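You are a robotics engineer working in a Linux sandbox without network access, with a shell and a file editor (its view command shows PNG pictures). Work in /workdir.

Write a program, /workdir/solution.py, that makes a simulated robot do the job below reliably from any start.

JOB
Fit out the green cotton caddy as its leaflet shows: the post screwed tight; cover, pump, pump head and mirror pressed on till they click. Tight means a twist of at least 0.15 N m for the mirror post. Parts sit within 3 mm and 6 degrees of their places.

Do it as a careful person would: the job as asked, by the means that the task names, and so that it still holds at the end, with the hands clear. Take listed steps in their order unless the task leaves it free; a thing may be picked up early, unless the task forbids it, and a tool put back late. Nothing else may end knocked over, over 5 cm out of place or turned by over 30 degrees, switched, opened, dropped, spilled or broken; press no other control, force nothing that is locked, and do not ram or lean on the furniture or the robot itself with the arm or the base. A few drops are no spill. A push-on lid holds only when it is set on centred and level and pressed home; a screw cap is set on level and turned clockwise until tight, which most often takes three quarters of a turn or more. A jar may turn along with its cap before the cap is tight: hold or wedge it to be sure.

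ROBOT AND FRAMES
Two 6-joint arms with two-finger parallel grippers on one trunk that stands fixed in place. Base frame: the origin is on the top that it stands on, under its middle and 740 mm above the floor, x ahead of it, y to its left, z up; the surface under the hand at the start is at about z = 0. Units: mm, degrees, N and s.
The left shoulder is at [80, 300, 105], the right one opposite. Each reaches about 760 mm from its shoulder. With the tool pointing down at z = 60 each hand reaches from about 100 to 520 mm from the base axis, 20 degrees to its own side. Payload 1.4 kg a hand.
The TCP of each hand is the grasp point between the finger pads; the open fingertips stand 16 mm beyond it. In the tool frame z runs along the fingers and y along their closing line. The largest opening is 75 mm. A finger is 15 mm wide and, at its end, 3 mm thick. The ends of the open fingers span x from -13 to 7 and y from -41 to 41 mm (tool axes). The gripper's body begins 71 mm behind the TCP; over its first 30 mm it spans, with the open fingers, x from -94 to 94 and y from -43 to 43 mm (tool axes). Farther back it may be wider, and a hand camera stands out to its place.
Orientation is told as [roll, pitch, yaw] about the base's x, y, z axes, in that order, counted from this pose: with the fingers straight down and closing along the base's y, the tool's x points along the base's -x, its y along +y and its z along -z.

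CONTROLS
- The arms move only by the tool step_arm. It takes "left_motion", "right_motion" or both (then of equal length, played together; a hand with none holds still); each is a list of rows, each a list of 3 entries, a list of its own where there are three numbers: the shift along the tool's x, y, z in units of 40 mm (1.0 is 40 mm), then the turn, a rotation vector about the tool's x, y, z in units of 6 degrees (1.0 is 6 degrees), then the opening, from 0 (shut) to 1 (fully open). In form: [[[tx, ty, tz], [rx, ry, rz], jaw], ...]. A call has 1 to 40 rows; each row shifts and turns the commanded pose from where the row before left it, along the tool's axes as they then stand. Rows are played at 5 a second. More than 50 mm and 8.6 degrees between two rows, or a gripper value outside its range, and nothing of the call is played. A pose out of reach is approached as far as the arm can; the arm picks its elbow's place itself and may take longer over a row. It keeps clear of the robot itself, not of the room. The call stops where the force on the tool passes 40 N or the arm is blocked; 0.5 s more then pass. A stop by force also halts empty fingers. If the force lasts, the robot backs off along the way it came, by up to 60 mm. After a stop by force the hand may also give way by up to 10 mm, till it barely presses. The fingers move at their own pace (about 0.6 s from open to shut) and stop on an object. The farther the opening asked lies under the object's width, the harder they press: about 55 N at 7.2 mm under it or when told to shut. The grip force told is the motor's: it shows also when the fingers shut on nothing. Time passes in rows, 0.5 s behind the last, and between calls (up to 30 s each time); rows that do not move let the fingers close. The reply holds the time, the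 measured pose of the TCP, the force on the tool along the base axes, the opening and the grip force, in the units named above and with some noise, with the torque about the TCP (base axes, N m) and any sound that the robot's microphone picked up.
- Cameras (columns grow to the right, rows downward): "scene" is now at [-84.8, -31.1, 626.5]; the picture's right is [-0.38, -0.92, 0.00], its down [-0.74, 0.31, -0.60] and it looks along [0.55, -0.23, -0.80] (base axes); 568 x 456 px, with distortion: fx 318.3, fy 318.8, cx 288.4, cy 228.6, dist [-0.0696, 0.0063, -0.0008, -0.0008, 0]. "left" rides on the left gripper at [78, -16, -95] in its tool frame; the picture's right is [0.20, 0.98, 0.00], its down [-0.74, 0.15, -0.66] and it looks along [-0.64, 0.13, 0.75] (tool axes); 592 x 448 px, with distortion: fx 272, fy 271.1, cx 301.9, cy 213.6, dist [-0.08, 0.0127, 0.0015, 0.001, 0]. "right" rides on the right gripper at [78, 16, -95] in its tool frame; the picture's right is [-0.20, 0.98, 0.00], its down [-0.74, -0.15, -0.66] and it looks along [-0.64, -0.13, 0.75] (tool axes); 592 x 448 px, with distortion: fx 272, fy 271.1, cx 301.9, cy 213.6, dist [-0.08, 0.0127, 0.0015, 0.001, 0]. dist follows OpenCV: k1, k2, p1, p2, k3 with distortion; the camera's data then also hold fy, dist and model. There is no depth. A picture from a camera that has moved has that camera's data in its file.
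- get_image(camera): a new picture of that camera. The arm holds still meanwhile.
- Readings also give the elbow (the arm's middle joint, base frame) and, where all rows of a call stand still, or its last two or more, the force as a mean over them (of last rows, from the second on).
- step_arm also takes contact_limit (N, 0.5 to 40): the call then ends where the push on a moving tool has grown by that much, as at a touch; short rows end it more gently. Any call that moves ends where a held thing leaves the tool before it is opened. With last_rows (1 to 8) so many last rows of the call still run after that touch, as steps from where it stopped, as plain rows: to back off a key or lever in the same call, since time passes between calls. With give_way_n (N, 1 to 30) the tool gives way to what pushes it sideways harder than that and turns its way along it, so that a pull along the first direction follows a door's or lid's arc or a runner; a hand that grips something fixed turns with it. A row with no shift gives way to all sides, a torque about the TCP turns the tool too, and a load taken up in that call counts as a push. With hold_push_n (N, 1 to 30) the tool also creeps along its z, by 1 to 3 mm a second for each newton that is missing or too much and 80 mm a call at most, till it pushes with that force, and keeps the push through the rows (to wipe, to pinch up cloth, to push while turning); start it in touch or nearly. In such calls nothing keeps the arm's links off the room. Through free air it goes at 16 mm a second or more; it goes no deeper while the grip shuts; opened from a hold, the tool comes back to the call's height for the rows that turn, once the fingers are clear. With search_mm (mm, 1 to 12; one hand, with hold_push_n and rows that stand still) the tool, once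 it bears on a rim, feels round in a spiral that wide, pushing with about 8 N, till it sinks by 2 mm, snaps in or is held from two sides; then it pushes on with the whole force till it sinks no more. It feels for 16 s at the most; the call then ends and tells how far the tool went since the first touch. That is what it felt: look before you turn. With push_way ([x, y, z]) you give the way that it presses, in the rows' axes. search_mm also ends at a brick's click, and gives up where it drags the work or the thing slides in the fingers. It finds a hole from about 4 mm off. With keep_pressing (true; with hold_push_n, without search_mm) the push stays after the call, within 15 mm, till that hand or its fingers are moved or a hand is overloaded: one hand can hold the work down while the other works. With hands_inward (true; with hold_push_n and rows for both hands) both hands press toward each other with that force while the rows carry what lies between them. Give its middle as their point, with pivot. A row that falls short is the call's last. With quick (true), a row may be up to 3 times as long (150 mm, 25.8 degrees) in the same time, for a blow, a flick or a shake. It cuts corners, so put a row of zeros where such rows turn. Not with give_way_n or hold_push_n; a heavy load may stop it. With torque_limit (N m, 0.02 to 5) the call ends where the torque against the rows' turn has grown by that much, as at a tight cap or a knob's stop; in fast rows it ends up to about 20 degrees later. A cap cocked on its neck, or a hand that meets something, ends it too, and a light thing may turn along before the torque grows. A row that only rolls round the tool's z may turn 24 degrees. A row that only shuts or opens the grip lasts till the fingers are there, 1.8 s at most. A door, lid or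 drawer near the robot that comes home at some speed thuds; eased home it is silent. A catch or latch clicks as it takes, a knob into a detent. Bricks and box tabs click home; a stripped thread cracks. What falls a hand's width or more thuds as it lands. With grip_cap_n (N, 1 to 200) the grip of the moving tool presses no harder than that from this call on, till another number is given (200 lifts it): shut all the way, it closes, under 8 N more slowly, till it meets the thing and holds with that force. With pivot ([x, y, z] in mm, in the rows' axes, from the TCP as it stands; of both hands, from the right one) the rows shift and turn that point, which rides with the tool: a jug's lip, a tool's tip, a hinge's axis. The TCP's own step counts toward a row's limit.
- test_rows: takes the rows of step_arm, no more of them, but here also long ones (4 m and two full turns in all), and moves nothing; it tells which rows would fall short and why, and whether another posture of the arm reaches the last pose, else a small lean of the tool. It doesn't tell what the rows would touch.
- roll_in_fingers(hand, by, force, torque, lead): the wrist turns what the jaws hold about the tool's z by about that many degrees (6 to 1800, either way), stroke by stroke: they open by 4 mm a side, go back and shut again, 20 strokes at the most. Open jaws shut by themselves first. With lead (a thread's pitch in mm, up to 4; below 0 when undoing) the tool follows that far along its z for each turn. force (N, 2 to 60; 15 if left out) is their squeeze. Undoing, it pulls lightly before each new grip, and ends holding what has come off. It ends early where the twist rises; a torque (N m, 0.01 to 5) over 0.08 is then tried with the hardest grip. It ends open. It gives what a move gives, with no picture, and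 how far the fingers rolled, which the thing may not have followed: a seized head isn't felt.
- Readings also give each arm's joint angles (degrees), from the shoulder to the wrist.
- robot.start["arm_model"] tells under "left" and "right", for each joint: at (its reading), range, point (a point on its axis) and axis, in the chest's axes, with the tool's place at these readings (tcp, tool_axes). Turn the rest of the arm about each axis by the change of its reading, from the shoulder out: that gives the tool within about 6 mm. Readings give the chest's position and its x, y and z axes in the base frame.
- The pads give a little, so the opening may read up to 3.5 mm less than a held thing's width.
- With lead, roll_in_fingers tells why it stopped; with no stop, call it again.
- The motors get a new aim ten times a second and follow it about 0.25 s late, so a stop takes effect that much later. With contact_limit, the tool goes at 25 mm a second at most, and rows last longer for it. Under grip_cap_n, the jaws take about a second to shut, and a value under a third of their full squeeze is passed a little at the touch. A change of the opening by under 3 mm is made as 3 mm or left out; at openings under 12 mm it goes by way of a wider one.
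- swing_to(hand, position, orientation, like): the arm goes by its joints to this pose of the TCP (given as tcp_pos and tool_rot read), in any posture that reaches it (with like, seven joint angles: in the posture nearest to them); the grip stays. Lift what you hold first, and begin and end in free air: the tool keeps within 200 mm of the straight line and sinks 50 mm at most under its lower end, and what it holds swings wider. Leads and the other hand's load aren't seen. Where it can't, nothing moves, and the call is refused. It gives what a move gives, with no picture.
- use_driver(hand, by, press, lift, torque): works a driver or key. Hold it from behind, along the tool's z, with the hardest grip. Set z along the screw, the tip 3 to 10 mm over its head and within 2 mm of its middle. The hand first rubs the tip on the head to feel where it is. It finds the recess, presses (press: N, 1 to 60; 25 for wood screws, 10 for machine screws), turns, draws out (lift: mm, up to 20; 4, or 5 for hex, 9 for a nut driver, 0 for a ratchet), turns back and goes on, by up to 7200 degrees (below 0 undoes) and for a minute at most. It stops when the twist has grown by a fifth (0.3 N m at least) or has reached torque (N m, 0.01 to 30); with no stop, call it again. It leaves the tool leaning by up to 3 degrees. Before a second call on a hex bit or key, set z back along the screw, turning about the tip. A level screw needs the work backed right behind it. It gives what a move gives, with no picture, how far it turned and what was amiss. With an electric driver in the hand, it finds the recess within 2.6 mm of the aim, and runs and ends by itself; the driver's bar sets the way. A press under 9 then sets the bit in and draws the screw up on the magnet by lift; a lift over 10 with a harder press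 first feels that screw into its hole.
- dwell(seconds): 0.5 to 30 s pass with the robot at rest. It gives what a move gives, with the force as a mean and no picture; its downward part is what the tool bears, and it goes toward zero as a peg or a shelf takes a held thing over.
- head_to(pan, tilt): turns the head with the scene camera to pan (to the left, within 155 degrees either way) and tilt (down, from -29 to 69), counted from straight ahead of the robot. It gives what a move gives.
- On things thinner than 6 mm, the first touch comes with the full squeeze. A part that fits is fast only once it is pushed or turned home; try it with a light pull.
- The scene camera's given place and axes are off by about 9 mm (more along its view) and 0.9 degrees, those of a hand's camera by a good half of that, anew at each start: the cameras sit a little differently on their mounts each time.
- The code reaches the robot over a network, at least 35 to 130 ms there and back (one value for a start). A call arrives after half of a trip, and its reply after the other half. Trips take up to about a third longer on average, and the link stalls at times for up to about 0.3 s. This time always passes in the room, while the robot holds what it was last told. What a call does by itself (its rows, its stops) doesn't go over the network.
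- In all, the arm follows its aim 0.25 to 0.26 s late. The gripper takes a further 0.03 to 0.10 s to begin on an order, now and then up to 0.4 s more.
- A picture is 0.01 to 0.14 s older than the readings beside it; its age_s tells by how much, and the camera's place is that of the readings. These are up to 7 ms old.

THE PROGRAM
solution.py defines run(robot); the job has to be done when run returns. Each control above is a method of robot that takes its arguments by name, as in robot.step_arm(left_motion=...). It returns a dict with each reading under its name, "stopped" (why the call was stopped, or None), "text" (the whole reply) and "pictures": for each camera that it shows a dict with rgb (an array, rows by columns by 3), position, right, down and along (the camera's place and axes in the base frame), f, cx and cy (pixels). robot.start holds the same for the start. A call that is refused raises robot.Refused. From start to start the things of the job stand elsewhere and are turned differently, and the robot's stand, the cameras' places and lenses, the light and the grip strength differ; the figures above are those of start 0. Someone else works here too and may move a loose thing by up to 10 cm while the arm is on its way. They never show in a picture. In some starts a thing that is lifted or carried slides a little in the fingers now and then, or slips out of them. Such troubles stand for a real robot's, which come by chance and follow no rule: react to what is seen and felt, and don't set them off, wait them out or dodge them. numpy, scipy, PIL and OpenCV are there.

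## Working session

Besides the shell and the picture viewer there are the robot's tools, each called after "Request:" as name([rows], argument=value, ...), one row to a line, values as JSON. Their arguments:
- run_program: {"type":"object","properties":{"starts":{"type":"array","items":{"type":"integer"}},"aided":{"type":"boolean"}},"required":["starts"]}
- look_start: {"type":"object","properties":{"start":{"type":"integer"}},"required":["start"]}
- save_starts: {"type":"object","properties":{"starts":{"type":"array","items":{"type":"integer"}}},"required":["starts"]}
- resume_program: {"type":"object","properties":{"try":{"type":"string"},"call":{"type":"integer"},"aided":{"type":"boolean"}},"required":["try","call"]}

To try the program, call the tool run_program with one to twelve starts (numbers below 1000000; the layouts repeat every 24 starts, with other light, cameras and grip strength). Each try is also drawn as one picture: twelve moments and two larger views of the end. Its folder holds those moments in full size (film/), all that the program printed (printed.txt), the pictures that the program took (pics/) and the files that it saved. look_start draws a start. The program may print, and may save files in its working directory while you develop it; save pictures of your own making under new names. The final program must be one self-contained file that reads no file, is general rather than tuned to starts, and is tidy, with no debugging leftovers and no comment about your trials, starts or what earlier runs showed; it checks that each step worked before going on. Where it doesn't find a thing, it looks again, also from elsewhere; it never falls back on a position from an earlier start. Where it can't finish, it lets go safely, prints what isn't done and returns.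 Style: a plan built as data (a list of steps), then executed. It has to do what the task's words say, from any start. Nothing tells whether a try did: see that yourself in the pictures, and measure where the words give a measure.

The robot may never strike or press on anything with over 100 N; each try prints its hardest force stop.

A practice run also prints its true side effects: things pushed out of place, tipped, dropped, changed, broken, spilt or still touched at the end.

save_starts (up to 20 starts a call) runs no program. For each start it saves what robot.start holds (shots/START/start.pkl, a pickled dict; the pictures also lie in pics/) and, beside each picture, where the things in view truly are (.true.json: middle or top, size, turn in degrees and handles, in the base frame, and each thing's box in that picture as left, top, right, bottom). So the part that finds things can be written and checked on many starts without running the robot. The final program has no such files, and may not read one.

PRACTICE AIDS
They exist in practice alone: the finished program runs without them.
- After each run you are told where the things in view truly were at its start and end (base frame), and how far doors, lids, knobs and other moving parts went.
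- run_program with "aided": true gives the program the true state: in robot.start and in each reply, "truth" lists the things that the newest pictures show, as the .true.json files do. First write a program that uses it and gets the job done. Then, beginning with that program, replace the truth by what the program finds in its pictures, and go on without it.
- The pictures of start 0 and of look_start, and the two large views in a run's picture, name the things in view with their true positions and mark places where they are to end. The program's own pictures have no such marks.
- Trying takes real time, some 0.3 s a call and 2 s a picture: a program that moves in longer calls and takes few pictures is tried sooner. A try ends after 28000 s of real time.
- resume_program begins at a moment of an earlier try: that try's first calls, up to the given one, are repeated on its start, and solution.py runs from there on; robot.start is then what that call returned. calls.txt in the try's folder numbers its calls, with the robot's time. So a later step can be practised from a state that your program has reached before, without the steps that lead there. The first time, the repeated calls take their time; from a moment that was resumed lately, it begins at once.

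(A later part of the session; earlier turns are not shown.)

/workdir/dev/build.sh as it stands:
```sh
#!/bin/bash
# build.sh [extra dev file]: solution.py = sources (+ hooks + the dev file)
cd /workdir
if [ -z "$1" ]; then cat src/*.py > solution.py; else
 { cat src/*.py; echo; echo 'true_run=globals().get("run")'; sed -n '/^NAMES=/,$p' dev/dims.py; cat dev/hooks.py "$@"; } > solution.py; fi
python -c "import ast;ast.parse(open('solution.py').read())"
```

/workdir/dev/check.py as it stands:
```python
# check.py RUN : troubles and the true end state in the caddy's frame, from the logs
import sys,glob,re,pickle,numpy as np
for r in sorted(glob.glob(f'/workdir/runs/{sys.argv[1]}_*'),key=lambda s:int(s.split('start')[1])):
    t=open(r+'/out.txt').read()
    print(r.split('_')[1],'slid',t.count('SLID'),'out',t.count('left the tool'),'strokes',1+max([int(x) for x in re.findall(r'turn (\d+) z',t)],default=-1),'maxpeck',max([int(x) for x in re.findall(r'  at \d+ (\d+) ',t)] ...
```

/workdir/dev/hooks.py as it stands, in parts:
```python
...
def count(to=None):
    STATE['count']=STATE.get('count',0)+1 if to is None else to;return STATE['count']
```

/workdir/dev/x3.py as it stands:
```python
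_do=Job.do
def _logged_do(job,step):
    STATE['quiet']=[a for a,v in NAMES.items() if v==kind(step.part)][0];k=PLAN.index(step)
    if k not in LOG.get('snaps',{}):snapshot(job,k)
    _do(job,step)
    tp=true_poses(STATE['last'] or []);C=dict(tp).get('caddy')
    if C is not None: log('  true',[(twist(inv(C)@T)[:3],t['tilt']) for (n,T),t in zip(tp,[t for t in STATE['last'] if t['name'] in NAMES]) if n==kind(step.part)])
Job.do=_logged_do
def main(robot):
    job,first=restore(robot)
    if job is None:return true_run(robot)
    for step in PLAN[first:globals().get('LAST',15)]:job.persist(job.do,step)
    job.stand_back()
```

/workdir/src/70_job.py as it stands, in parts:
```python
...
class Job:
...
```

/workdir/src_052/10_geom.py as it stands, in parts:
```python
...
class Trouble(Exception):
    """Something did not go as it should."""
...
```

Request:
run_program(starts=[134,135,136,137,138,139,141,142,143,144,145,146], aided=true)

```text
start 134: the program ran to its end; ended at 1133 s after 1169 calls; force stops 0; side effects: none; picture: runs/056_start134/film.png
truly, at the start (base frame, mm): caddy base middle [246.0, -49.0, 16.0], turned -88.0 degrees; ring dish middle [390.0, -130.0, 7.0], turned -84.0 degrees; pad tube middle [287.0, 137.0, 39.0], turned -94.0 degrees; bud pot middle [431.0, 14.0, 20.0], turned -91.0 degrees; toner bottle middle [478.0, 169.0, 35.0], turned -124.0 degrees; cotton pad stack middle [180.0, 242.0, 15.0], turned -61.0 degrees; cotton pad stack middle [279.0, 239.0, 15.0], turned -102.0 degrees; cotton bud bundle middle [483.0, 95.0, 36.0], turned -97.0 degrees; tube lid middle [382.0, 135.0, 14.0], turned -95.0 degrees; face brush middle [275.0, -333.0, 78.0], turned -75.0 degrees; cream spatula middle [323.0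, -320.0, 68.0], turned 15.0 degrees; mirror post middle [322.0, -242.0, 49.0], turned -61.0 degrees; toner pump middle [227.0, -346.0, 39.0], turned -75.0 degrees; bud cover middle [475.0, -66.0, 27.0], turned -75.0 degrees; pump head middle [396.0, -209.0, 11.0], turned -57.0 degrees; swivel mirror middle [378.0, -305.0, 84.0], turned -75.0 degrees
truly, at the end (base frame, mm): caddy base middle [247.0, -49.0, 16.0], turned -88.0 degrees; ring dish middle [263.0, -148.0, 25.0], turned -75.0 degrees; pad tube middle [243.0, 49.0, 44.0], turned -113.0 degrees; bud pot middle [245.0, -21.0, 25.0], turned -114.0 degrees; toner bottle middle [247.0, -84.0, 40.0], turned -178.0 degrees; cotton pad stack middle [242.0, 48.0, 24.0], turned -149.0 degrees; cotton pad stack middle [244.0, 49.0, 54.0], turned -110.0 degrees; cotton bud bundle middle [245.0, -22.0, 45.0], turned -131.0 degrees; tube lid middle [242.0, 48.0, 90.0], turned -122.0 degrees; face brush middle [221.0, -129.0, 57.0], turned -21.0 degrees; cream spatula middle [223.0, -165.0, 47.0], turned 93.0 degrees; mirror post middle [263.0, -147.0, 71.0], turned 19.0 degrees; toner pump middle [247.0, -84.0, 58.0], turned 93.0 degrees; bud cover middle [245.0, -21.0, 62.0], turned -32.0 degrees; pump head middle [247.0, -84.0, 94.0], turned -23.0 degrees; swivel mirror middle [263.0, -147.0, 151.0], turned -87.0 degrees

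start 135: the program ran to its end; ended at 1139 s after 1271 calls; force stops 0; side effects: none; picture: runs/056_start135/film.png
truly, at the start (base frame, mm): caddy base middle [263.0, -158.0, 16.0], turned -76.0 degrees; ring dish middle [389.0, -177.0, 7.0], turned -70.0 degrees; pad tube middle [192.0, 52.0, 39.0], turned -121.0 degrees; bud pot middle [471.0, -113.0, 20.0], turned -99.0 degrees; toner bottle middle [437.0, 106.0, 35.0], turned -103.0 degrees; cotton pad stack middle [188.0, 143.0, 15.0], turned -65.0 degrees; cotton pad stack middle [293.0, 132.0, 15.0], turned -85.0 degrees; cotton bud bundle middle [473.0, 32.0, 36.0], turned -86.0 degrees; tube lid middle [335.0, 37.0, 14.0], turned -99.0 degrees; cream spatula middle [313.0, -395.0, 68.0], turned 10.0 degrees; mirror post middle [300.0, -327.0, 49.0], turned -90.0 degrees; bud cover middle [459.0, -253.0, 27.0], turned -90.0 degrees; pump head middle [455.0, -332.0, 11.0], turned -112.0 degrees; swivel mirror middle [369.0, -385.0, 84.0], turned -80.0 degrees; drawer divider middle [411.0, 276.0, 17.0], turned -90.0 degrees; drawer divider middle [455.0, 276.0, 17.0], turned -90.0 degrees
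truly, at the end (base frame, mm): caddy base middle [263.0, -158.0, 16.0], turned -76.0 degrees; ring dish middle [300.0, -251.0, 25.0], turned -78.0 degrees; pad tube middle [240.0, -63.0, 44.0], turned -137.0 degrees; bud pot middle [256.0, -131.0, 25.0], turned -82.0 degrees; toner bottle middle [271.0, -190.0, 40.0], turned -166.0 degrees; cotton pad stack middle [239.0, -62.0, 54.0], turned -76.0 degrees; cotton pad stack middle [239.0, -63.0, 24.0], turned -114.0 degrees; cotton bud bundle middle [255.0, -130.0, 45.0], turned -120.0 degrees; tube lid middle [239.0, -63.0, 90.0], turned -120.0 degrees; face brush middle [255.0, -241.0, 57.0], turned 9.0 degrees; cream spatula middle [263.0, -275.0, 47.0], turned -76.0 degrees; mirror post middle [300.0, -251.0, 71.0], turned -32.0 degrees; toner pump middle [271.0, -190.0, 58.0], turned 74.0 degrees; bud cover middle [256.0, -131.0, 62.0], turned -26.0 degrees; pump head middle [271.0, -190.0, 94.0], turned -64.0 degrees; swivel mirror middle [300.0, -251.0, 151.0], turned -76.0 degrees

start 136: the program ran to its end; ended at 1048 s after 1146 calls; force stops 0; side effects: none; picture: runs/056_start136/film.png
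truly, at the start (base frame, mm): caddy base middle [229.0, -49.0, 16.0], turned -111.0 degrees; ring dish middle [385.0, -65.0, 7.0], turned -88.0 degrees; pad tube middle [290.0, 140.0, 39.0], turned -90.0 degrees; bud pot middle [474.0, 0.0, 20.0], turned -101.0 degrees; toner bottle middle [460.0, 173.0, 35.0], turned -124.0 degrees; cotton pad stack middle [207.0, 172.0, 15.0], turned -68.0 degrees; cotton pad stack middle [374.0, 223.0, 15.0], turned -86.0 degrees; cotton bud bundle middle [486.0, 107.0, 36.0], turned -98.0 degrees; tube lid middle [378.0, 107.0, 14.0], turned -85.0 degrees; face brush middle [308.0, -335.0, 78.0], turned -83.0 degrees; cream spatula middle [358.0, -329.0, 68.0], turned 7.0 degrees; mirror post middle [394.0, -240.0, 49.0], turned -117.0 degrees; toner pump middle [258.0, -341.0, 39.0], turned -83.0 degrees; bud cover middle [415.0, -148.0, 27.0], turned -112.0 degrees; pump head middle [460.0, -233.0, 11.0], turned -121.0 degrees; swivel mirror middle [414.0, -322.0, 84.0], turned -83.0 degrees
truly, at the end (base frame, mm): caddy base middle [229.0, -49.0, 16.0], turned -111.0 degrees; ring dish middle [204.0, -146.0, 25.0], turned -91.0 degrees; pad tube middle [263.0, 41.0, 44.0], turned -108.0 degrees; bud pot middle [238.0, -23.0, 25.0], turned -127.0 degrees; toner bottle middle [215.0, -81.0, 40.0], turned 159.0 degrees; cotton pad stack middle [262.0, 41.0, 24.0], turned -64.0 degrees; cotton pad stack middle [262.0, 41.0, 54.0], turned -126.0 degrees; cotton bud bundle middle [237.0, -24.0, 45.0], turned -136.0 degrees; tube lid middle [262.0, 40.0, 90.0], turned -108.0 degrees; face brush middle [174.0, -113.0, 57.0], turned -30.0 degrees; cream spatula middle [161.0, -146.0, 47.0], turned 69.0 degrees; mirror post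 middle [205.0, -146.0, 71.0], turned -24.0 degrees; toner pump middle [215.0, -81.0, 58.0], turned -32.0 degrees; bud cover middle [238.0, -23.0, 62.0], turned -77.0 degrees; pump head middle [215.0, -81.0, 94.0], turned -75.0 degrees; swivel mirror middle [205.0, -146.0, 151.0], turned -111.0 degrees

start 137: the program ran to its end; ended at 1042 s after 715 calls; force stops 0; side effects: none; picture: runs/056_start137/film.png
truly, at the start (base frame, mm): caddy base middle [292.0, -55.0, 16.0], turned -91.0 degrees; ring dish middle [381.0, -76.0, 7.0], turned -83.0 degrees; pad tube middle [189.0, 78.0, 39.0], turned -85.0 degrees; bud pot middle [465.0, -6.0, 20.0], turned -61.0 degrees; toner bottle middle [538.0, 151.0, 35.0], turned -87.0 degrees; cotton pad stack middle [211.0, 262.0, 15.0], turned -58.0 degrees; cotton pad stack middle [456.0, 221.0, 15.0], turned -122.0 degrees; cotton bud bundle middle [475.0, 112.0, 36.0], turned -106.0 degrees; tube lid middle [386.0, 113.0, 14.0], turned -88.0 degrees; face brush middle [365.0, -324.0, 78.0], turned -70.0 degrees; cream spatula middle [412.0, -306.0, 68.0], turned 20.0 degrees; mirror post middle [236.0, -239.0, 49.0], turned -118.0 degrees; toner pump middle [318.0, -341.0, 39.0], turned -70.0 degrees; bud cover middle [479.0, -140.0, 27.0], turned -110.0 degrees; pump head middle [388.0, -181.0, 11.0], turned -108.0 degrees; swivel mirror middle [466.0, -286.0, 84.0], turned -70.0 degrees
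truly, at the end (base frame, mm): caddy base middle [292.0, -55.0, 16.0], turned -91.0 degrees; ring dish middle [302.0, -155.0, 25.0], turned -87.0 degrees; pad tube middle [293.0, 42.0, 44.0], turned -72.0 degrees; bud pot middle [292.0, -27.0, 25.0], turned -80.0 degrees; toner bottle middle [291.0, -89.0, 40.0], turned 179.0 degrees; cotton pad stack middle [292.0, 42.0, 24.0], turned -48.0 degrees; cotton pad stack middle [292.0, 41.0, 54.0], turned -160.0 degrees; cotton bud bundle middle [291.0, -28.0, 45.0], turned -137.0 degrees; tube lid middle [293.0, 41.0, 90.0], turned -107.0 degrees; face brush middle [262.0, -134.0, 57.0], turned -24.0 degrees; cream spatula middle [261.0, -169.0, 47.0], turned 89.0 degrees; mirror post middle [303.0, -155.0, 71.0], turned -50.0 degrees; toner pump middle [291.0, -89.0, 58.0], turned -47.0 degrees; bud cover middle [292.0, -27.0, 62.0], turned -66.0 degrees; pump head middle [291.0, -89.0, 94.0], turned -100.0 degrees; swivel mirror middle [303.0, -155.0, 151.0], turned -91.0 degrees

start 138: the program ran to its end; ended at 1022 s after 706 calls; force stops 0; side effects: none; picture: runs/056_start138/film.png
truly, at the start (base frame, mm): caddy base middle [260.0, -42.0, 16.0], turned -92.0 degrees; ring dish middle [360.0, -75.0, 7.0], turned -76.0 degrees; pad tube middle [284.0, 148.0, 39.0], turned -92.0 degrees; bud pot middle [424.0, 7.0, 20.0], turned -92.0 degrees; toner bottle middle [454.0, 141.0, 35.0], turned -82.0 degrees; cotton pad stack middle [192.0, 171.0, 15.0], turned -103.0 degrees; cotton pad stack middle [362.0, 194.0, 15.0], turned -72.0 degrees; cotton bud bundle middle [453.0, 72.0, 36.0], turned -92.0 degrees; tube lid middle [371.0, 102.0, 14.0], turned -90.0 degrees; face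 brush middle [334.0, -305.0, 78.0], turned -79.0 degrees; cream spatula middle [384.0, -295.0, 68.0], turned 15.0 degrees; mirror post middle [221.0, -230.0, 49.0], turned -96.0 degrees; toner pump middle [284.0, -315.0, 39.0], turned -79.0 degrees; bud cover middle [452.0, -89.0, 27.0], turned -79.0 degrees; pump head middle [462.0, -206.0, 11.0], turned -69.0 degrees; swivel mirror middle [439.0, -285.0, 84.0], turned -79.0 degrees
truly, at the end (base frame, mm): caddy base middle [260.0, -43.0, 16.0], turned -92.0 degrees; ring dish middle [269.0, -143.0, 25.0], turned -77.0 degrees; pad tube middle [264.0, 54.0, 44.0], turned -108.0 degrees; bud pot middle [261.0, -15.0, 25.0], turned -94.0 degrees; toner bottle middle [259.0, -77.0, 40.0], turned 177.0 degrees; cotton pad stack middle [263.0, 55.0, 24.0], turned -124.0 degrees; cotton pad stack middle [264.0, 54.0, 54.0], turned -108.0 degrees; cotton bud bundle middle [260.0, -14.0, 45.0], turned -119.0 degrees; tube lid middle [263.0, 54.0, 90.0], turned -108.0 degrees; face brush middle [229.0, -121.0, 57.0], turned -34.0 degrees; cream spatula middle [228.0, -156.0, 47.0], turned 87.0 degrees; mirror post middle [269.0, -142.0, 71.0], turned -26.0 degrees; toner pump middle [259.0, -77.0, 58.0], turned -43.0 degrees; bud cover middle [261.0, -15.0, 62.0], turned -38.0 degrees; pump head middle [259.0, -77.0, 94.0], turned -36.0 degrees; swivel mirror middle [269.0, -142.0, 151.0], turned -92.0 degrees

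start 139: the program ran to its end; ended at 1073 s after 1053 calls; force stops 0; side effects: none; picture: runs/056_start139/film.png
truly, at the start (base frame, mm): caddy base middle [249.0, -47.0, 16.0], turned -84.0 degrees; ring dish middle [355.0, -147.0, 7.0], turned -84.0 degrees; pad tube middle [177.0, 162.0, 39.0], turned -106.0 degrees; bud pot middle [391.0, 54.0, 20.0], turned -83.0 degrees; toner bottle middle [475.0, 211.0, 35.0], turned -92.0 degrees; cotton pad stack middle [278.0, 226.0, 15.0], turned -101.0 degrees; cotton pad stack middle [407.0, 232.0, 15.0], turned -88.0 degrees; cotton bud bundle middle [464.0, 41.0, 36.0], turned -82.0 degrees; tube lid middle [337.0, 143.0, 14.0], turned -96.0 degrees; face brush middle [337.0, -345.0, 78.0], turned -70.0 degrees; cream spatula middle [382.0, -327.0, 68.0], turned 20.0 degrees; mirror post middle [295.0, -247.0, 49.0], turned -87.0 degrees; toner pump middle [290.0, -362.0, 39.0], turned -70.0 degrees; bud cover middle [434.0, -138.0, 27.0], turned -102.0 degrees; pump head middle [382.0, -236.0, 11.0], turned -82.0 degrees; swivel mirror middle [438.0, -310.0, 84.0], turned -70.0 degrees
truly, at the end (base frame, mm): caddy base middle [249.0, -47.0, 16.0], turned -84.0 degrees; ring dish middle [272.0, -145.0, 25.0], turned -75.0 degrees; pad tube middle [239.0, 49.0, 44.0], turned -110.0 degrees; bud pot middle [247.0, -20.0, 25.0], turned -120.0 degrees; toner bottle middle [252.0, -81.0, 40.0], turned -174.0 degrees; cotton pad stack middle [238.0, 50.0, 24.0], turned -135.0 degrees; cotton pad stack middle [238.0, 49.0, 54.0], turned -131.0 degrees; cotton bud bundle middle [246.0, -20.0, 45.0], turned -108.0 degrees; tube lid middle [238.0, 49.0, 90.0], turned -122.0 degrees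; face brush middle [229.0, -129.0, 57.0], turned -3.0 degrees; cream spatula middle [233.0, -164.0, 47.0], turned 96.0 degrees; mirror post middle [272.0, -145.0, 71.0], turned -25.0 degrees; toner pump middle [252.0, -81.0, 58.0], turned -38.0 degrees; bud cover middle [247.0, -20.0, 62.0], turned -55.0 degrees; pump head middle [252.0, -81.0, 94.0], turned -76.0 degrees; swivel mirror middle [272.0, -145.0, 151.0], turned -84.0 degrees

start 141: the program ran to its end; ended at 1109 s after 902 calls; force stops 0; side effects: none; picture: runs/056_start141/film.png
truly, at the start (base frame, mm): caddy base middle [235.0, -52.0, 16.0], turned -115.0 degrees; ring dish middle [383.0, -108.0, 7.0], turned -71.0 degrees; pad tube middle [283.0, 142.0, 39.0], turned -101.0 degrees; bud pot middle [445.0, 11.0, 20.0], turned -86.0 degrees; toner bottle middle [464.0, 193.0, 35.0], turned -62.0 degrees; cotton pad stack middle [159.0, 183.0, 15.0], turned -88.0 degrees; cotton pad stack middle [387.0, 222.0, 15.0], turned -79.0 degrees; cotton bud bundle middle [466.0, 94.0, 36.0], turned -109.0 degrees; tube lid middle [383.0, 132.0, 14.0], turned -84.0 degrees; face brush middle [322.0, -338.0, 78.0], turned -95.0 degrees; cream spatula middle [372.0, -342.0, 68.0], turned -5.0 degrees; mirror post middle [337.0, -247.0, 49.0], turned -101.0 degrees; toner pump middle [272.0, -334.0, 39.0], turned -95.0 degrees; bud cover middle [463.0, -137.0, 27.0], turned -89.0 degrees; pump head middle [456.0, -243.0, 11.0], turned -123.0 degrees; swivel mirror middle [429.0, -347.0, 84.0], turned -95.0 degrees
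truly, at the end (base frame, mm): caddy base middle [234.0, -53.0, 16.0], turned -115.0 degrees; ring dish middle [203.0, -148.0, 25.0], turned -41.0 degrees; pad tube middle [275.0, 35.0, 44.0], turned -118.0 degrees; bud pot middle [246.0, -28.0, 25.0], turned -111.0 degrees; toner bottle middle [219.0, -84.0, 40.0], turned -115.0 degrees; cotton pad stack middle [274.0, 36.0, 24.0], turned -42.0 degrees; cotton pad stack middle [275.0, 35.0, 54.0], turned -117.0 degrees; cotton bud bundle middle [245.0, -28.0, 45.0], turned -144.0 degrees; tube lid middle [275.0, 35.0, 90.0], turned -108.0 degrees; face brush middle [175.0, -112.0, 57.0], turned -44.0 degrees; cream spatula middle [160.0, -144.0, 47.0], turned 65.0 degrees; mirror post middle [204.0, -148.0, 71.0], turned -12.0 degrees; toner pump middle [219.0, -84.0, 58.0], turned -33.0 degrees; bud cover middle [246.0, -28.0, 62.0], turned -58.0 degrees; pump head middle [219.0, -84.0, 94.0], turned -79.0 degrees; swivel mirror middle [204.0, -148.0, 151.0], turned -116.0 degrees

start 142: the program ran to its end; ended at 1120 s after 1220 calls; force stops 0; side effects: none; picture: runs/056_start142/film.png
truly, at the start (base frame, mm): caddy base middle [255.0, -60.0, 16.0], turned -90.0 degrees; ring dish middle [360.0, -95.0, 7.0], turned -101.0 degrees; pad tube middle [214.0, 142.0, 39.0], turned -84.0 degrees; bud pot middle [346.0, 58.0, 20.0], turned -81.0 degrees; toner bottle middle [486.0, 218.0, 35.0], turned -91.0 degrees; cotton pad stack middle [226.0, 233.0, 15.0], turned -70.0 degrees; cotton pad stack middle [341.0, 238.0, 15.0], turned -86.0 degrees; cotton bud bundle middle [436.0, 57.0, 36.0], turned -125.0 degrees; tube lid middle [356.0, 144.0, 14.0], turned -92.0 degrees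; face brush middle [325.0, -345.0, 78.0], turned -77.0 degrees; cream spatula middle [373.0, -333.0, 68.0], turned 13.0 degrees; mirror post middle [318.0, -258.0, 49.0], turned -58.0 degrees; toner pump middle [276.0, -356.0, 39.0], turned -77.0 degrees; bud cover middle [449.0, -82.0, 27.0], turned -118.0 degrees; pump head middle [480.0, -200.0, 11.0], turned -76.0 degrees; swivel mirror middle [429.0, -320.0, 84.0], turned -77.0 degrees
truly, at the end (base frame, mm): caddy base middle [255.0, -60.0, 16.0], turned -91.0 degrees; ring dish middle [267.0, -160.0, 25.0], turned -101.0 degrees; pad tube middle [256.0, 37.0, 44.0], turned -92.0 degrees; bud pot middle [255.0, -33.0, 25.0], turned -116.0 degrees; toner bottle middle [255.0, -94.0, 40.0], turned 179.0 degrees; cotton pad stack middle [257.0, 36.0, 54.0], turned -103.0 degrees; cotton pad stack middle [255.0, 36.0, 24.0], turned -134.0 degrees; cotton bud bundle middle [255.0, -33.0, 45.0], turned -152.0 degrees; tube lid middle [256.0, 37.0, 90.0], turned -118.0 degrees; face brush middle [227.0, -139.0, 57.0], turned -19.0 degrees; cream spatula middle [226.0, -175.0, 47.0], turned 89.0 degrees; mirror post middle [267.0, -159.0, 71.0], turned 19.0 degrees; toner pump middle [255.0, -94.0, 58.0], turned -43.0 degrees; bud cover middle [255.0, -33.0, 62.0], turned -92.0 degrees; pump head middle [255.0, -94.0, 94.0], turned -26.0 degrees; swivel mirror middle [267.0, -159.0, 151.0], turned -90.0 degrees

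start 143: the program ran to its end; ended at 1179 s after 1201 calls; force stops 0; side effects: none; picture: runs/056_start143/film.png
truly, at the start (base frame, mm): caddy base middle [225.0, -64.0, 16.0], turned -91.0 degrees; ring dish middle [340.0, -74.0, 7.0], turned -81.0 degrees; pad tube middle [228.0, 130.0, 39.0], turned -80.0 degrees; bud pot middle [451.0, -27.0, 20.0], turned -105.0 degrees; toner bottle middle [471.0, 179.0, 35.0], turned -105.0 degrees; cotton pad stack middle [228.0, 218.0, 15.0], turned -120.0 degrees; cotton pad stack middle [374.0, 219.0, 15.0], turned -88.0 degrees; cotton bud bundle middle [355.0, 21.0, 36.0], turned -66.0 degrees; tube lid middle [358.0, 136.0, 14.0], turned -87.0 degrees; face brush middle [360.0, -318.0, 78.0], turned -80.0 degrees; cream spatula middle [410.0, -311.0, 68.0], turned 10.0 degrees; mirror post middle [240.0, -269.0, 49.0], turned -103.0 degrees; toner pump middle [311.0, -326.0, 39.0], turned -80.0 degrees; bud cover middle [459.0, -133.0, 27.0], turned -83.0 degrees; pump head middle [453.0, -230.0, 11.0], turned -69.0 degrees; swivel mirror middle [466.0, -299.0, 84.0], turned -80.0 degrees
truly, at the end (base frame, mm): caddy base middle [226.0, -64.0, 16.0], turned -91.0 degrees; ring dish middle [236.0, -163.0, 25.0], turned -52.0 degrees; pad tube middle [228.0, 34.0, 44.0], turned -94.0 degrees; bud pot middle [226.0, -35.0, 25.0], turned -83.0 degrees; toner bottle middle [225.0, -98.0, 40.0], turned 179.0 degrees; cotton pad stack middle [228.0, 35.0, 24.0], turned -155.0 degrees; cotton pad stack middle [228.0, 34.0, 54.0], turned -131.0 degrees; cotton bud bundle middle [225.0, -35.0, 45.0], turned -86.0 degrees; tube lid middle [228.0, 33.0, 90.0], turned -116.0 degrees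; face brush middle [196.0, -142.0, 57.0], turned -30.0 degrees; cream spatula middle [195.0, -177.0, 47.0], turned 88.0 degrees; mirror post middle [236.0, -163.0, 71.0], turned -36.0 degrees; toner pump middle [225.0, -98.0, 58.0], turned -41.0 degrees; bud cover middle [226.0, -35.0, 62.0], turned -49.0 degrees; pump head middle [226.0, -98.0, 94.0], turned -60.0 degrees; swivel mirror middle [236.0, -163.0, 151.0], turned -91.0 degrees

start 144: the program ran to its end; ended at 1088 s after 834 calls; force stops 0; side effects: none; picture: runs/056_start144/film.png
truly, at the start (base frame, mm): caddy base middle [257.0, -157.0, 16.0], turned -101.0 degrees; ring dish middle [370.0, -285.0, 7.0], turned -92.0 degrees; pad tube middle [263.0, 45.0, 39.0], turned -94.0 degrees; bud pot middle [414.0, -132.0, 20.0], turned -55.0 degrees; toner bottle middle [484.0, 115.0, 35.0], turned -83.0 degrees; cotton pad stack middle [222.0, 144.0, 15.0], turned -63.0 degrees; cotton pad stack middle [377.0, 137.0, 15.0], turned -98.0 degrees; cotton bud bundle middle [477.0, -35.0, 36.0], turned -128.0 degrees; tube lid middle [388.0, 21.0, 14.0], turned -83.0 degrees; face brush middle [313.0, -406.0, 78.0], turned -105.0 degrees; cream spatula middle [361.0, -419.0, 68.0], turned -15.0 degrees; mirror post middle [373.0, -213.0, 49.0], turned -81.0 degrees; toner pump middle [264.0, -392.0, 39.0], turned -105.0 degrees; bud cover middle [465.0, -240.0, 27.0], turned -98.0 degrees; pump head middle [479.0, -308.0, 11.0], turned -89.0 degrees; swivel mirror middle [416.0, -434.0, 84.0], turned -105.0 degrees
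truly, at the end (base frame, mm): caddy base middle [257.0, -157.0, 16.0], turned -101.0 degrees; ring dish middle [250.0, -257.0, 25.0], turned -38.0 degrees; pad tube middle [276.0, -62.0, 44.0], turned -106.0 degrees; bud pot middle [262.0, -130.0, 25.0], turned -41.0 degrees; toner bottle middle [250.0, -190.0, 40.0], turned 169.0 degrees; cotton pad stack middle [276.0, -63.0, 54.0], turned -84.0 degrees; cotton pad stack middle [274.0, -62.0, 24.0], turned -129.0 degrees; cotton bud bundle middle [261.0, -130.0, 45.0], turned -121.0 degrees; tube lid middle [275.0, -62.0, 90.0], turned -102.0 degrees; face brush middle [214.0, -229.0, 57.0], turned -44.0 degrees; cream spatula middle [207.0, -264.0, 47.0], turned 78.0 degrees; mirror post middle [250.0, -257.0, 71.0], turned -31.0 degrees; toner pump middle [250.0, -190.0, 58.0], turned -67.0 degrees; bud cover middle [262.0, -130.0, 62.0], turned -52.0 degrees; pump head middle [250.0, -190.0, 94.0], turned -58.0 degrees; swivel mirror middle [250.0, -257.0, 151.0], turned -101.0 degrees
Trying again: the bottle is not where it was.

start 145: the program ran to its end; ended at 1088 s after 786 calls; force stops 0; side effects: none; picture: runs/056_start145/film.png
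truly, at the start (base frame, mm): caddy base middle [268.0, -146.0, 16.0], turned -95.0 degrees; ring dish middle [368.0, -337.0, 7.0], turned -83.0 degrees; pad tube middle [293.0, 38.0, 39.0], turned -87.0 degrees; bud pot middle [387.0, -163.0, 20.0], turned -79.0 degrees; toner bottle middle [443.0, 108.0, 35.0], turned -112.0 degrees; cotton pad stack middle [206.0, 106.0, 15.0], turned -102.0 degrees; cotton pad stack middle [362.0, 133.0, 15.0], turned -96.0 degrees; cotton bud bundle middle [467.0, -122.0, 36.0], turned -94.0 degrees; tube lid middle [370.0, 48.0, 14.0], turned -88.0 degrees; cream spatula middle [293.0, -422.0, 68.0], turned -6.0 degrees; mirror post middle [275.0, -341.0, 49.0], turned -83.0 degrees; bud cover middle [398.0, -249.0, 27.0], turned -63.0 degrees; pump head middle [474.0, -347.0, 11.0], turned -97.0 degrees; swivel mirror middle [350.0, -429.0, 84.0], turned -96.0 degrees; drawer divider middle [411.0, 276.0, 17.0], turned -90.0 degrees; drawer divider middle [455.0, 276.0, 17.0], turned -90.0 degrees
truly, at the end (base frame, mm): caddy base middle [268.0, -146.0, 16.0], turned -95.0 degrees; ring dish middle [272.0, -245.0, 25.0], turned -109.0 degrees; pad tube middle [275.0, -49.0, 44.0], turned -98.0 degrees; bud pot middle [269.0, -118.0, 25.0], turned -63.0 degrees; toner bottle middle [264.0, -179.0, 40.0], turned 175.0 degrees; cotton pad stack middle [275.0, -50.0, 54.0], turned -123.0 degrees; cotton pad stack middle [275.0, -50.0, 24.0], turned -125.0 degrees; cotton bud bundle middle [268.0, -118.0, 45.0], turned -63.0 degrees; tube lid middle [275.0, -49.0, 90.0], turned -108.0 degrees; face brush middle [234.0, -222.0, 57.0], turned -29.0 degrees; cream spatula middle [228.0, -257.0, 47.0], turned 85.0 degrees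; mirror post middle [272.0, -246.0, 71.0], turned -20.0 degrees; toner pump middle [264.0, -179.0, 58.0], turned 72.0 degrees; bud cover middle [269.0, -118.0, 62.0], turned -49.0 degrees; pump head middle [264.0, -179.0, 94.0], turned -63.0 degrees; swivel mirror middle [272.0, -246.0, 151.0], turned -95.0 degrees

start 146: the program ran to its end; ended at 1073 s after 716 calls; force stops 0; side effects: none; picture: runs/056_start146/film.png
truly, at the start (base frame, mm): caddy base middle [281.0, -55.0, 16.0], turned -87.0 degrees; ring dish middle [383.0, -45.0, 7.0], turned -94.0 degrees; pad tube middle [156.0, 36.0, 39.0], turned -68.0 degrees; bud pot middle [296.0, 129.0, 20.0], turned -93.0 degrees; toner bottle middle [532.0, 135.0, 35.0], turned -88.0 degrees; cotton pad stack middle [191.0, 202.0, 15.0], turned -88.0 degrees; cotton pad stack middle [455.0, 211.0, 15.0], turned -106.0 degrees; cotton bud bundle middle [454.0, 141.0, 36.0], turned -96.0 degrees; tube lid middle [392.0, 62.0, 14.0], turned -100.0 degrees; face brush middle [284.0, -344.0, 78.0], turned -99.0 degrees; cream spatula middle [334.0, -352.0, 68.0], turned -9.0 degrees; mirror post middle [182.0, -185.0, 49.0], turned -111.0 degrees; toner pump middle [235.0, -336.0, 39.0], turned -99.0 degrees; bud cover middle [457.0, -151.0, 27.0], turned -102.0 degrees; pump head middle [376.0, -148.0, 11.0], turned -72.0 degrees; swivel mirror middle [390.0, -361.0, 84.0], turned -99.0 degrees
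truly, at the end (base frame, mm): caddy base middle [281.0, -55.0, 16.0], turned -87.0 degrees; ring dish middle [298.0, -154.0, 25.0], turned -101.0 degrees; pad tube middle [275.0, 41.0, 44.0], turned -48.0 degrees; bud pot middle [279.0, -28.0, 25.0], turned -113.0 degrees; toner bottle middle [282.0, -90.0, 40.0], turned -177.0 degrees; cotton pad stack middle [275.0, 42.0, 54.0], turned -147.0 degrees; cotton pad stack middle [275.0, 42.0, 24.0], turned 170.0 degrees; cotton bud bundle middle [278.0, -27.0, 45.0], turned -131.0 degrees; tube lid middle [275.0, 42.0, 90.0], turned -115.0 degrees; face brush middle [257.0, -136.0, 57.0], turned -32.0 degrees; cream spatula middle [259.0, -171.0, 47.0], turned 92.0 degrees; mirror post middle [298.0, -154.0, 71.0], turned -67.0 degrees; toner pump middle [282.0, -90.0, 58.0], turned -44.0 degrees; bud cover middle [279.0, -28.0, 62.0], turned -57.0 degrees; pump head middle [282.0, -90.0, 94.0], turned -84.0 degrees; swivel mirror middle [298.0, -154.0, 151.0], turned -87.0 degrees
```

```bash
cd /workdir; python dev/check.py 056 | cut -c1-160; python dev/margins.py 056 | grep -E "pecks|held|short|grasp|host"; python - <<'EOF'
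import re,glob
for f in sorted(glob.glob('/workdir/runs/056_*/out.txt')):
    t=open(f).read();v=[float(x) for x in re.findall(r'twist (\S+)',t)]
    print(f.split('/')[3][9:],len(v),v[-4:],'early',max(v[:24]),'SLID',t.count('SLID'),'lowest',re.findall(r'at 15 \d+ \[([^\]]*)\]',t)[-1])
EOF
grep -h -E "SAYS" runs/056_*/out.txt | sed 's/^\[[^]]*\] *//' | cut -c1-90 | sort | uniq -c | sort -rn | head
```

```text
start134 slid 0 out 0 strokes 7 maxpeck 5 [] 
start135 slid 0 out 0 strokes 7 maxpeck 1 [] 
start136 slid 1 out 0 strokes 7 maxpeck 2 [] 
start137 slid 2 out 0 strokes 7 maxpeck 2 [] 
start138 slid 1 out 0 strokes 7 maxpeck 2 [] 
start139 slid 2 out 0 strokes 7 maxpeck 2 [] 
start141 slid 1 out 0 strokes 7 maxpeck 2 [] 
start142 slid 0 out 0 strokes 7 maxpeck 4 [] 
start143 slid 0 out 0 strokes 7 maxpeck 6 [] 
start144 slid 1 out 0 strokes 7 maxpeck 2 ['the bottle is not where it was'] 
start145 slid 0 out 0 strokes 7 maxpeck 3 [] 
start146 slid 0 out 0 strokes 7 maxpeck 3 [] 
grasp off: dish 2/2.1/2.9 post 1.8/2.5/2.9 pot 2.8/2.9/3 bott 2.8/2.8/2.8 tube 2.2/2.4/2.5 pads 2.4/2.7/2.9 bund 2.7/2.7/3 pump 2.1/2.3/2.6 cove 2.3/2.3/2.9 head 2.7/2.8/2.9 lid 2.6/2.8/2.8 spat 2.6/2.7/3 brus 2.7/2.8/3 mirr 2.8/2.9/2.9
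held edges: dish 0.42/0.42/0.4 post 0.51/0.51/0.51 pot 0.55/0.53/0.53 bott 0.39/0.39/0.38 tube 0.69/0.67/0.62 pads 0.57/0.56/0.55 bund 0.42/0.41/0.4 pump 0.42/0.38/0.35 cove 0.65/0.65/0.65 head 0.4/0.38/0.38 lid 0.62/0.62/0.59 spat 0.56/0.56/0.55 brus 0.52/0.51/0.5 mirr 0.42/0.42/0.39
pecks: dish 1/1/2 post 1/2/2 pot 1/1/1 bott 1/2/2 tube 1/1/1 pads 1/1/2 bund 1/1/1 pump 4/4/5 cove 2/2/3 head 4/5/6 lid 1/1/1 spat 2/2/3 brus 1/2/3 mirr 1/1/1
short: dish 0.2/0.1/0.4 post 4.6/4.7/5 pot 0.2/0.1/0.3 bott 0.7/0.5/0.4 tube 0/0.1/0.3 bund 0.6/0.5/0.7 pump 1.1/0.9/0.5 cove 1.1/1/0.1 head 0.5/0.3/0.1 lid 0.5/0.5/0.5 spat 0.6/1.2/2 brus 0.6/1.2/2.1 mirr 0.6/0.6/0.7
host edges: pads 0.5/0.49/0.49 bund 0.51/0.49/0.46 pump 0.39/0.35/0.34 cove 0.32/0.31/0.26 head 0.62/0.61/0.57 lid 0.63/0.57/0.55 mirr 0.52/0.51/0.5
134 26 [0.15, 0.23, 0.36, 0.56] early 0.23 SLID 0 lowest 0.1 0.9 7.8
135 26 [0.05, -0.01, 0.26, 0.41] early 0.11 SLID 0 lowest -0.1  1.  12.1
136 26 [0.0, -0.01, 0.44, 0.4] early 0.07 SLID 1 lowest  0.6 -0.   8.4
137 26 [0.06, -0.06, 0.24, 0.35] early 0.13 SLID 2 lowest 1.4 1.4 8. 
138 26 [-0.01, 0.05, 0.28, 0.39] early 0.12 SLID 1 lowest 0.5 1.1 8.6
139 27 [0.08, 0.14, 0.48, 0.49] early 0.13 SLID 2 lowest 0.2 1.2 9.8
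141 26 [0.01, -0.01, 0.46, 0.57] early 0.12 SLID 1 lowest -0.2  0.9  9.1
142 26 [0.06, 0.17, 0.27, 0.66] early 0.17 SLID 0 lowest 0.7 0.9 4.7
143 26 [0.02, -0.04, 0.38, 0.4] early 0.1 SLID 0 lowest 0.4 0.1 9.3
144 26 [0.01, 0.04, 0.35, 0.43] early 0.13 SLID 1 lowest 0.5 1.  9.5
145 26 [0.01, 0.02, 0.41, 0.37] early 0.14 SLID 0 lowest  1.4  1.6 11.3
146 26 [0.07, 0.0, 0.31, 0.32] early 0.14 SLID 0 lowest -0.3 -0.4  8.4
     48 SAYS step_arm None heard: snap
```

```bash
cd /workdir; python - <<'EOF'
import re,glob,collections as C
num=lambda s:[float(x) for x in re.findall(r'-?\d+\.?\d*',s)]
S=C.defaultdict(list);P=C.defaultdict(list);Q=C.defaultdict(list)
for f in [f for p in ('037','039','050','051','053','056') for f in sorted(glob.glob('/workdir/runs/%s_*/out.txt'%p))]:
    part=None;first=False
    for l in open(f):
        l=re.sub(r'^\[\d+ \d+\] *','',l.rstrip())
        if l.startswith('STEP'):part=l.split()[1];first=True;look=True
        elif l.startswith('host') and first:first=False;n=num(l);S[part].append((n[6],n[9]))
        elif part and l.startswith('part '+part) and look:look=False;n=num(l.split(']',1)[1]);P[part].append(n[0])
        elif l.startswith('WATCH'):Q[l.split()[1]].append(num(l.split('[')[1]))
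print('host',{k:([e for e,_ in sorted(v)[:4]],min(s for _,s in v)) for k,v in S.items()})
print('first look',{k:sorted(v)[:3] for k,v in P.items()})
EOF
```

```text
host {'pads': ([0.49, 0.52, 0.53, 0.55], 94.0), 'bundle': ([0.53, 0.55, 0.56, 0.57], 157.0), 'pump': ([0.46, 0.47, 0.47, 0.47], 129.0), 'cover': ([0.48, 0.5, 0.5, 0.51], 135.0), 'head': ([0.61, 0.63, 0.63, 0.64], 116.0), 'lid': ([0.57, 0.64, 0.73, 0.75], 87.0), 'mirror': ([0.47, 0.5, 0.52, 0.53], 128.0)}
first look {'dish': [0.07, 0.58, 0.59], 'post': [0.45, 0.51, 0.53], 'pot': [0.06, 0.48, 0.48], 'bottle': [0.07, 0.4, 0.41], 'tube': [0.44, 0.49, 0.59], 'pads': [0.0, 0.0, 0.0], 'bundle': [0.44, 0.45, 0.45], 'pump': [0.46, 0.51, 0.55], 'cover': [0.55, 0.6, 0.62], 'head': [0.43, 0.44, 0.48], 'lid': [0.04, 0.61, 0.67], 'spatula': [0.5, 0.57, 0.65], 'brush': [0.54, 0.54, 0.56], 'mirror': [0.38, 0.39, 0.4]}
```

```bash
cd /workdir; cat > dev/x10.py <<'EOF'
_pr=Job.pass_rim;FAILED=set();_pd=Job.put_down
def _pass(self,step,seat,rim):
    if step.part not in FAILED:
        FAILED.add(step.part);raise Trouble('forced %s'%step.part)
    return _pr(self,step,seat,rim)
def _put(self,home):
    if home is self.hold.home and self.hold.name in ('dish','lid') and self.hold.name+'x' not in FAILED:
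        if self.hold.returns==2:FAILED.add(self.hold.name+'x')
        raise Trouble('forced put')
    return _pd(self,home)
Job.pass_rim=_pass;Job.put_down=_put
EOF
dev/build.sh dev/x3.py dev/x10.py
```

```text
(no output)
```

Request:
run_program(starts=[147,155], aided=true)

```text
start 147: the program ran to its end; ended at 1971 s after 1975 calls; force stops 0; side effects: none; picture: runs/057_start147/film.png
truly, at the start (base frame, mm): caddy base middle [237.0, -49.0, 16.0], turned -83.0 degrees; ring dish middle [376.0, -159.0, 7.0], turned -88.0 degrees; pad tube middle [300.0, 147.0, 39.0], turned -96.0 degrees; bud pot middle [461.0, 9.0, 20.0], turned -109.0 degrees; toner bottle middle [514.0, 163.0, 35.0], turned -128.0 degrees; cotton pad stack middle [188.0, 221.0, 15.0], turned -119.0 degrees; cotton pad stack middle [358.0, 230.0, 15.0], turned -95.0 degrees; cotton bud bundle middle [470.0, 92.0, 36.0], turned -90.0 degrees; tube lid middle [391.0, 96.0, 14.0], turned -79.0 degrees; face brush middle [291.0, -337.0, 78.0], turned -83.0 degrees; cream spatula middle [341.0, -331.0, 68.0], turned 7.0 degrees; mirror post middle [317.0, -247.0, 49.0], turned -70.0 degrees; toner pump middle [241.0, -343.0, 39.0], turned -83.0 degrees; bud cover middle [469.0, -152.0, 27.0], turned -94.0 degrees; pump head middle [458.0, -268.0, 11.0], turned -93.0 degrees; swivel mirror middle [397.0, -324.0, 84.0], turned -83.0 degrees
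truly, at the end (base frame, mm): caddy base middle [237.0, -50.0, 16.0], turned -83.0 degrees; ring dish middle [262.0, -147.0, 25.0], turned -76.0 degrees; pad tube middle [224.0, 47.0, 44.0], turned -120.0 degrees; bud pot middle [233.0, -22.0, 25.0], turned -118.0 degrees; toner bottle middle [240.0, -83.0, 40.0], turned -173.0 degrees; cotton pad stack middle [223.0, 46.0, 54.0], turned 170.0 degrees; cotton pad stack middle [224.0, 47.0, 24.0], turned -136.0 degrees; cotton bud bundle middle [231.0, -22.0, 45.0], turned -138.0 degrees; tube lid middle [223.0, 46.0, 90.0], turned -104.0 degrees; face brush middle [219.0, -132.0, 57.0], turned -14.0 degrees; cream spatula middle [223.0, -167.0, 47.0], turned 97.0 degrees; mirror post middle [262.0, -146.0, 71.0], turned 9.0 degrees; toner pump middle [240.0, -83.0, 58.0], turned -54.0 degrees; bud cover middle [233.0, -22.0, 62.0], turned -42.0 degrees; pump head middle [240.0, -83.0, 94.0], turned -17.0 degrees; swivel mirror middle [262.0, -146.0, 151.0], turned -83.0 degrees
Trying again: forced dish.
Trying again: forced put.
Trying again: forced put.
Trying again: forced post.
Trying again: forced pot.
Trying again: the hand does not get down to the pot.
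Trying again: forced bottle.
Trying again: the bottle is not where it was.
Trying again: forced tube.
Trying again: forced pads 1.
Trying again: forced pads 2.
Trying again: forced bundle.
Trying again: forced pump.
Trying again: forced cover.
Trying again: forced head.
Trying again: forced lid.
Trying again: forced put.
Trying again: forced put.
Trying again: forced spatula.
Trying again: forced brush.
Trying again: forced mirror.

start 155: the program ran to its end; ended at 1737 s after 1181 calls; force stops 0; side effects: none; picture: runs/057_start155/film.png
truly, at the start (base frame, mm): caddy base middle [263.0, -58.0, 16.0], turned -96.0 degrees; ring dish middle [443.0, -67.0, 7.0], turned -60.0 degrees; pad tube middle [195.0, 141.0, 39.0], turned -99.0 degrees; bud pot middle [394.0, 39.0, 20.0], turned -90.0 degrees; toner bottle middle [449.0, 214.0, 35.0], turned -94.0 degrees; cotton pad stack middle [216.0, 260.0, 15.0], turned -103.0 degrees; cotton pad stack middle [367.0, 222.0, 15.0], turned -77.0 degrees; cotton bud bundle middle [472.0, 21.0, 36.0], turned -73.0 degrees; tube lid middle [369.0, 142.0, 14.0], turned -91.0 degrees; face brush middle [321.0, -326.0, 78.0], turned -109.0 degrees; cream spatula middle [368.0, -342.0, 68.0], turned -19.0 degrees; mirror post middle [239.0, -225.0, 49.0], turned -91.0 degrees; toner pump middle [274.0, -309.0, 39.0], turned -109.0 degrees; bud cover middle [382.0, -152.0, 27.0], turned -103.0 degrees; pump head middle [474.0, -200.0, 11.0], turned -99.0 degrees; swivel mirror middle [422.0, -361.0, 84.0], turned -109.0 degrees
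truly, at the end (base frame, mm): caddy base middle [263.0, -59.0, 16.0], turned -97.0 degrees; ring dish middle [266.0, -159.0, 25.0], turned -27.0 degrees; pad tube middle [274.0, 38.0, 44.0], turned -100.0 degrees; bud pot middle [266.0, -31.0, 25.0], turned -125.0 degrees; toner bottle middle [259.0, -93.0, 40.0], turned 173.0 degrees; cotton pad stack middle [274.0, 38.0, 24.0], turned -92.0 degrees; cotton pad stack middle [273.0, 37.0, 54.0], turned -114.0 degrees; cotton bud bundle middle [265.0, -31.0, 45.0], turned -96.0 degrees; tube lid middle [274.0, 38.0, 90.0], turned -114.0 degrees; face brush middle [226.0, -134.0, 57.0], turned -56.0 degrees; cream spatula middle [222.0, -169.0, 47.0], turned 83.0 degrees; mirror post middle [265.0, -158.0, 71.0], turned -24.0 degrees; toner pump middle [259.0, -93.0, 58.0], turned -42.0 degrees; bud cover middle [266.0, -31.0, 62.0], turned -89.0 degrees; pump head middle [259.0, -93.0, 94.0], turned -66.0 degrees; swivel mirror middle [265.0, -158.0, 151.0], turned -97.0 degrees
Trying again: forced dish.
Trying again: forced put.
Trying again: forced put.
Trying again: forced post.
Trying again: forced pot.
Trying again: forced bottle.
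Trying again: forced tube.
Trying again: forced pads 1.
Trying again: forced pads 2.
Trying again: forced bundle.
Trying again: forced pump.
Trying again: forced cover.
Trying again: forced head.
Trying again: forced lid.
Trying again: forced put.
Trying again: forced put.
Trying again: forced spatula.
Trying again: forced brush.
Trying again: forced mirror.
```

```bash
cd /workdir; python dev/final.py; wc solution.py; awk 'length>120' solution.py | head; grep -n "log(\|truth\|open(" solution.py | head
```

```text
1973 lines
used once ['run']
unknown set()
  1972  12657 102517 solution.py
423:        logs = np.log(blur(self.rgb, .6) + 6)
436:            off = np.log(colours * usual / TABLE)
```

```bash
cd /workdir; grep -n "^def \|^class \|    def " solution.py | tail -75
```

```text
1105:def choose_righting(room, arms, name, afresh):
1113:    def free(rest):
1128:def choose_view(room, arms, name, spot):
1137:def choose_press(room, arm, post):
1146:def choose_pinch(room, arms, fitted, goal):
1167:def in_work_area(frame):
1172:def scores(picture, shape, frame, step, shifts=np.zeros((1, 3))):
1180:def sightings_at(picture, shape, guesses, step, turning):
1190:def sightings(picture, shape, turns=(0,), step=4, count=6, rest=np.eye(4), area=WORK_AREA):
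1205:def sight_caddy(picture, shape):
1222:def sight_loose(picture, room, names, traces, lost, ruled_out):
1255:def sight_fallen(picture, room, name, guess):
1272:def right_way_round(picture, name, frame):
1280:    def see_through(frame):
1284:    def neck(frame):
1301:def caddy_views(arm, room, count):
1336:class Hold:
1339:    def __init__(self, name, choice, anchor, home):
1345:    def lost(self):
1348:    def foot(self):
1351:    def tool_for(self, seat):
1355:    def seated(self, seat):
1359:    def load(self):
1362:    def lower_by(self, height):
1368:    def pitch_to_foot(self, picture):
1378:class Job:
1379:    def __init__(self, robot):
1386:    def travel(self, arm, goal, load=None, wanted=16, room=None):
1390:    def park(self, arm):
1398:    def get_ready(self):
1412:    def calibrate(self, arm):
1438:    def missing(self):
1441:    def ruled_out(self, name, frame):
1445:    def overview(self, view=HEAD_VIEWS[0]):
1455:    def lookouts(self):
1469:    def survey(self):
1492:    def find_caddy(self, picture, tolerance):
1504:    def find_stands(self, picture):
1519:    def find_on_seat(self, picture, step):
1528:    def watch(self):
1538:    def measure(self, picture, name, spread, guess=None, about=None):
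1548:    def move_caddy(self, frame):
1553:    def seat(self, step):
1556:    def see_seat(self, picture, step, first):
1575:    def see_part(self, picture, name, width, least):
1587:    def see_held(self, picture):
1602:    def line_up(self, step, first=False):
1612:    def inspect(self, arm, step):
1626:    def headroom(self, arm, tool, name):
1632:    def chooser(self, step, seat):
1635:    def approach(self, name, chooser):
1657:    def look_over(self, arm, name):
1671:    def grasp(self, name, choice):
1694:    def lift(self):
1699:    def pass_rim(self, step, seat, rim):
1718:    def press_home(self, step, seat):
1735:    def place(self, step):
1751:    def let_go(self, spare=7):
1759:    def hold_caddy(self, arm, post):
1770:    def stroke(arm, foot, way):
1776:    def screw(self):
1795:    def do(self, step):
1825:    def strayed(self, name):
1828:    def may_have_fallen(self, name):
1832:    def find_fallen(self, name):
1850:    def drag_caddy_back(self):
1876:    def bring_back(self, name):
1882:    def stand_up(self, name):
1890:    def shift(self, name, chooser):
1897:    def put_down(self, home):
1910:    def put_back(self):
1914:        def cost(turn):
1930:    def stand_back(self):
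1944:    def persist(self, action, subject):
1960:def run(robot):
```

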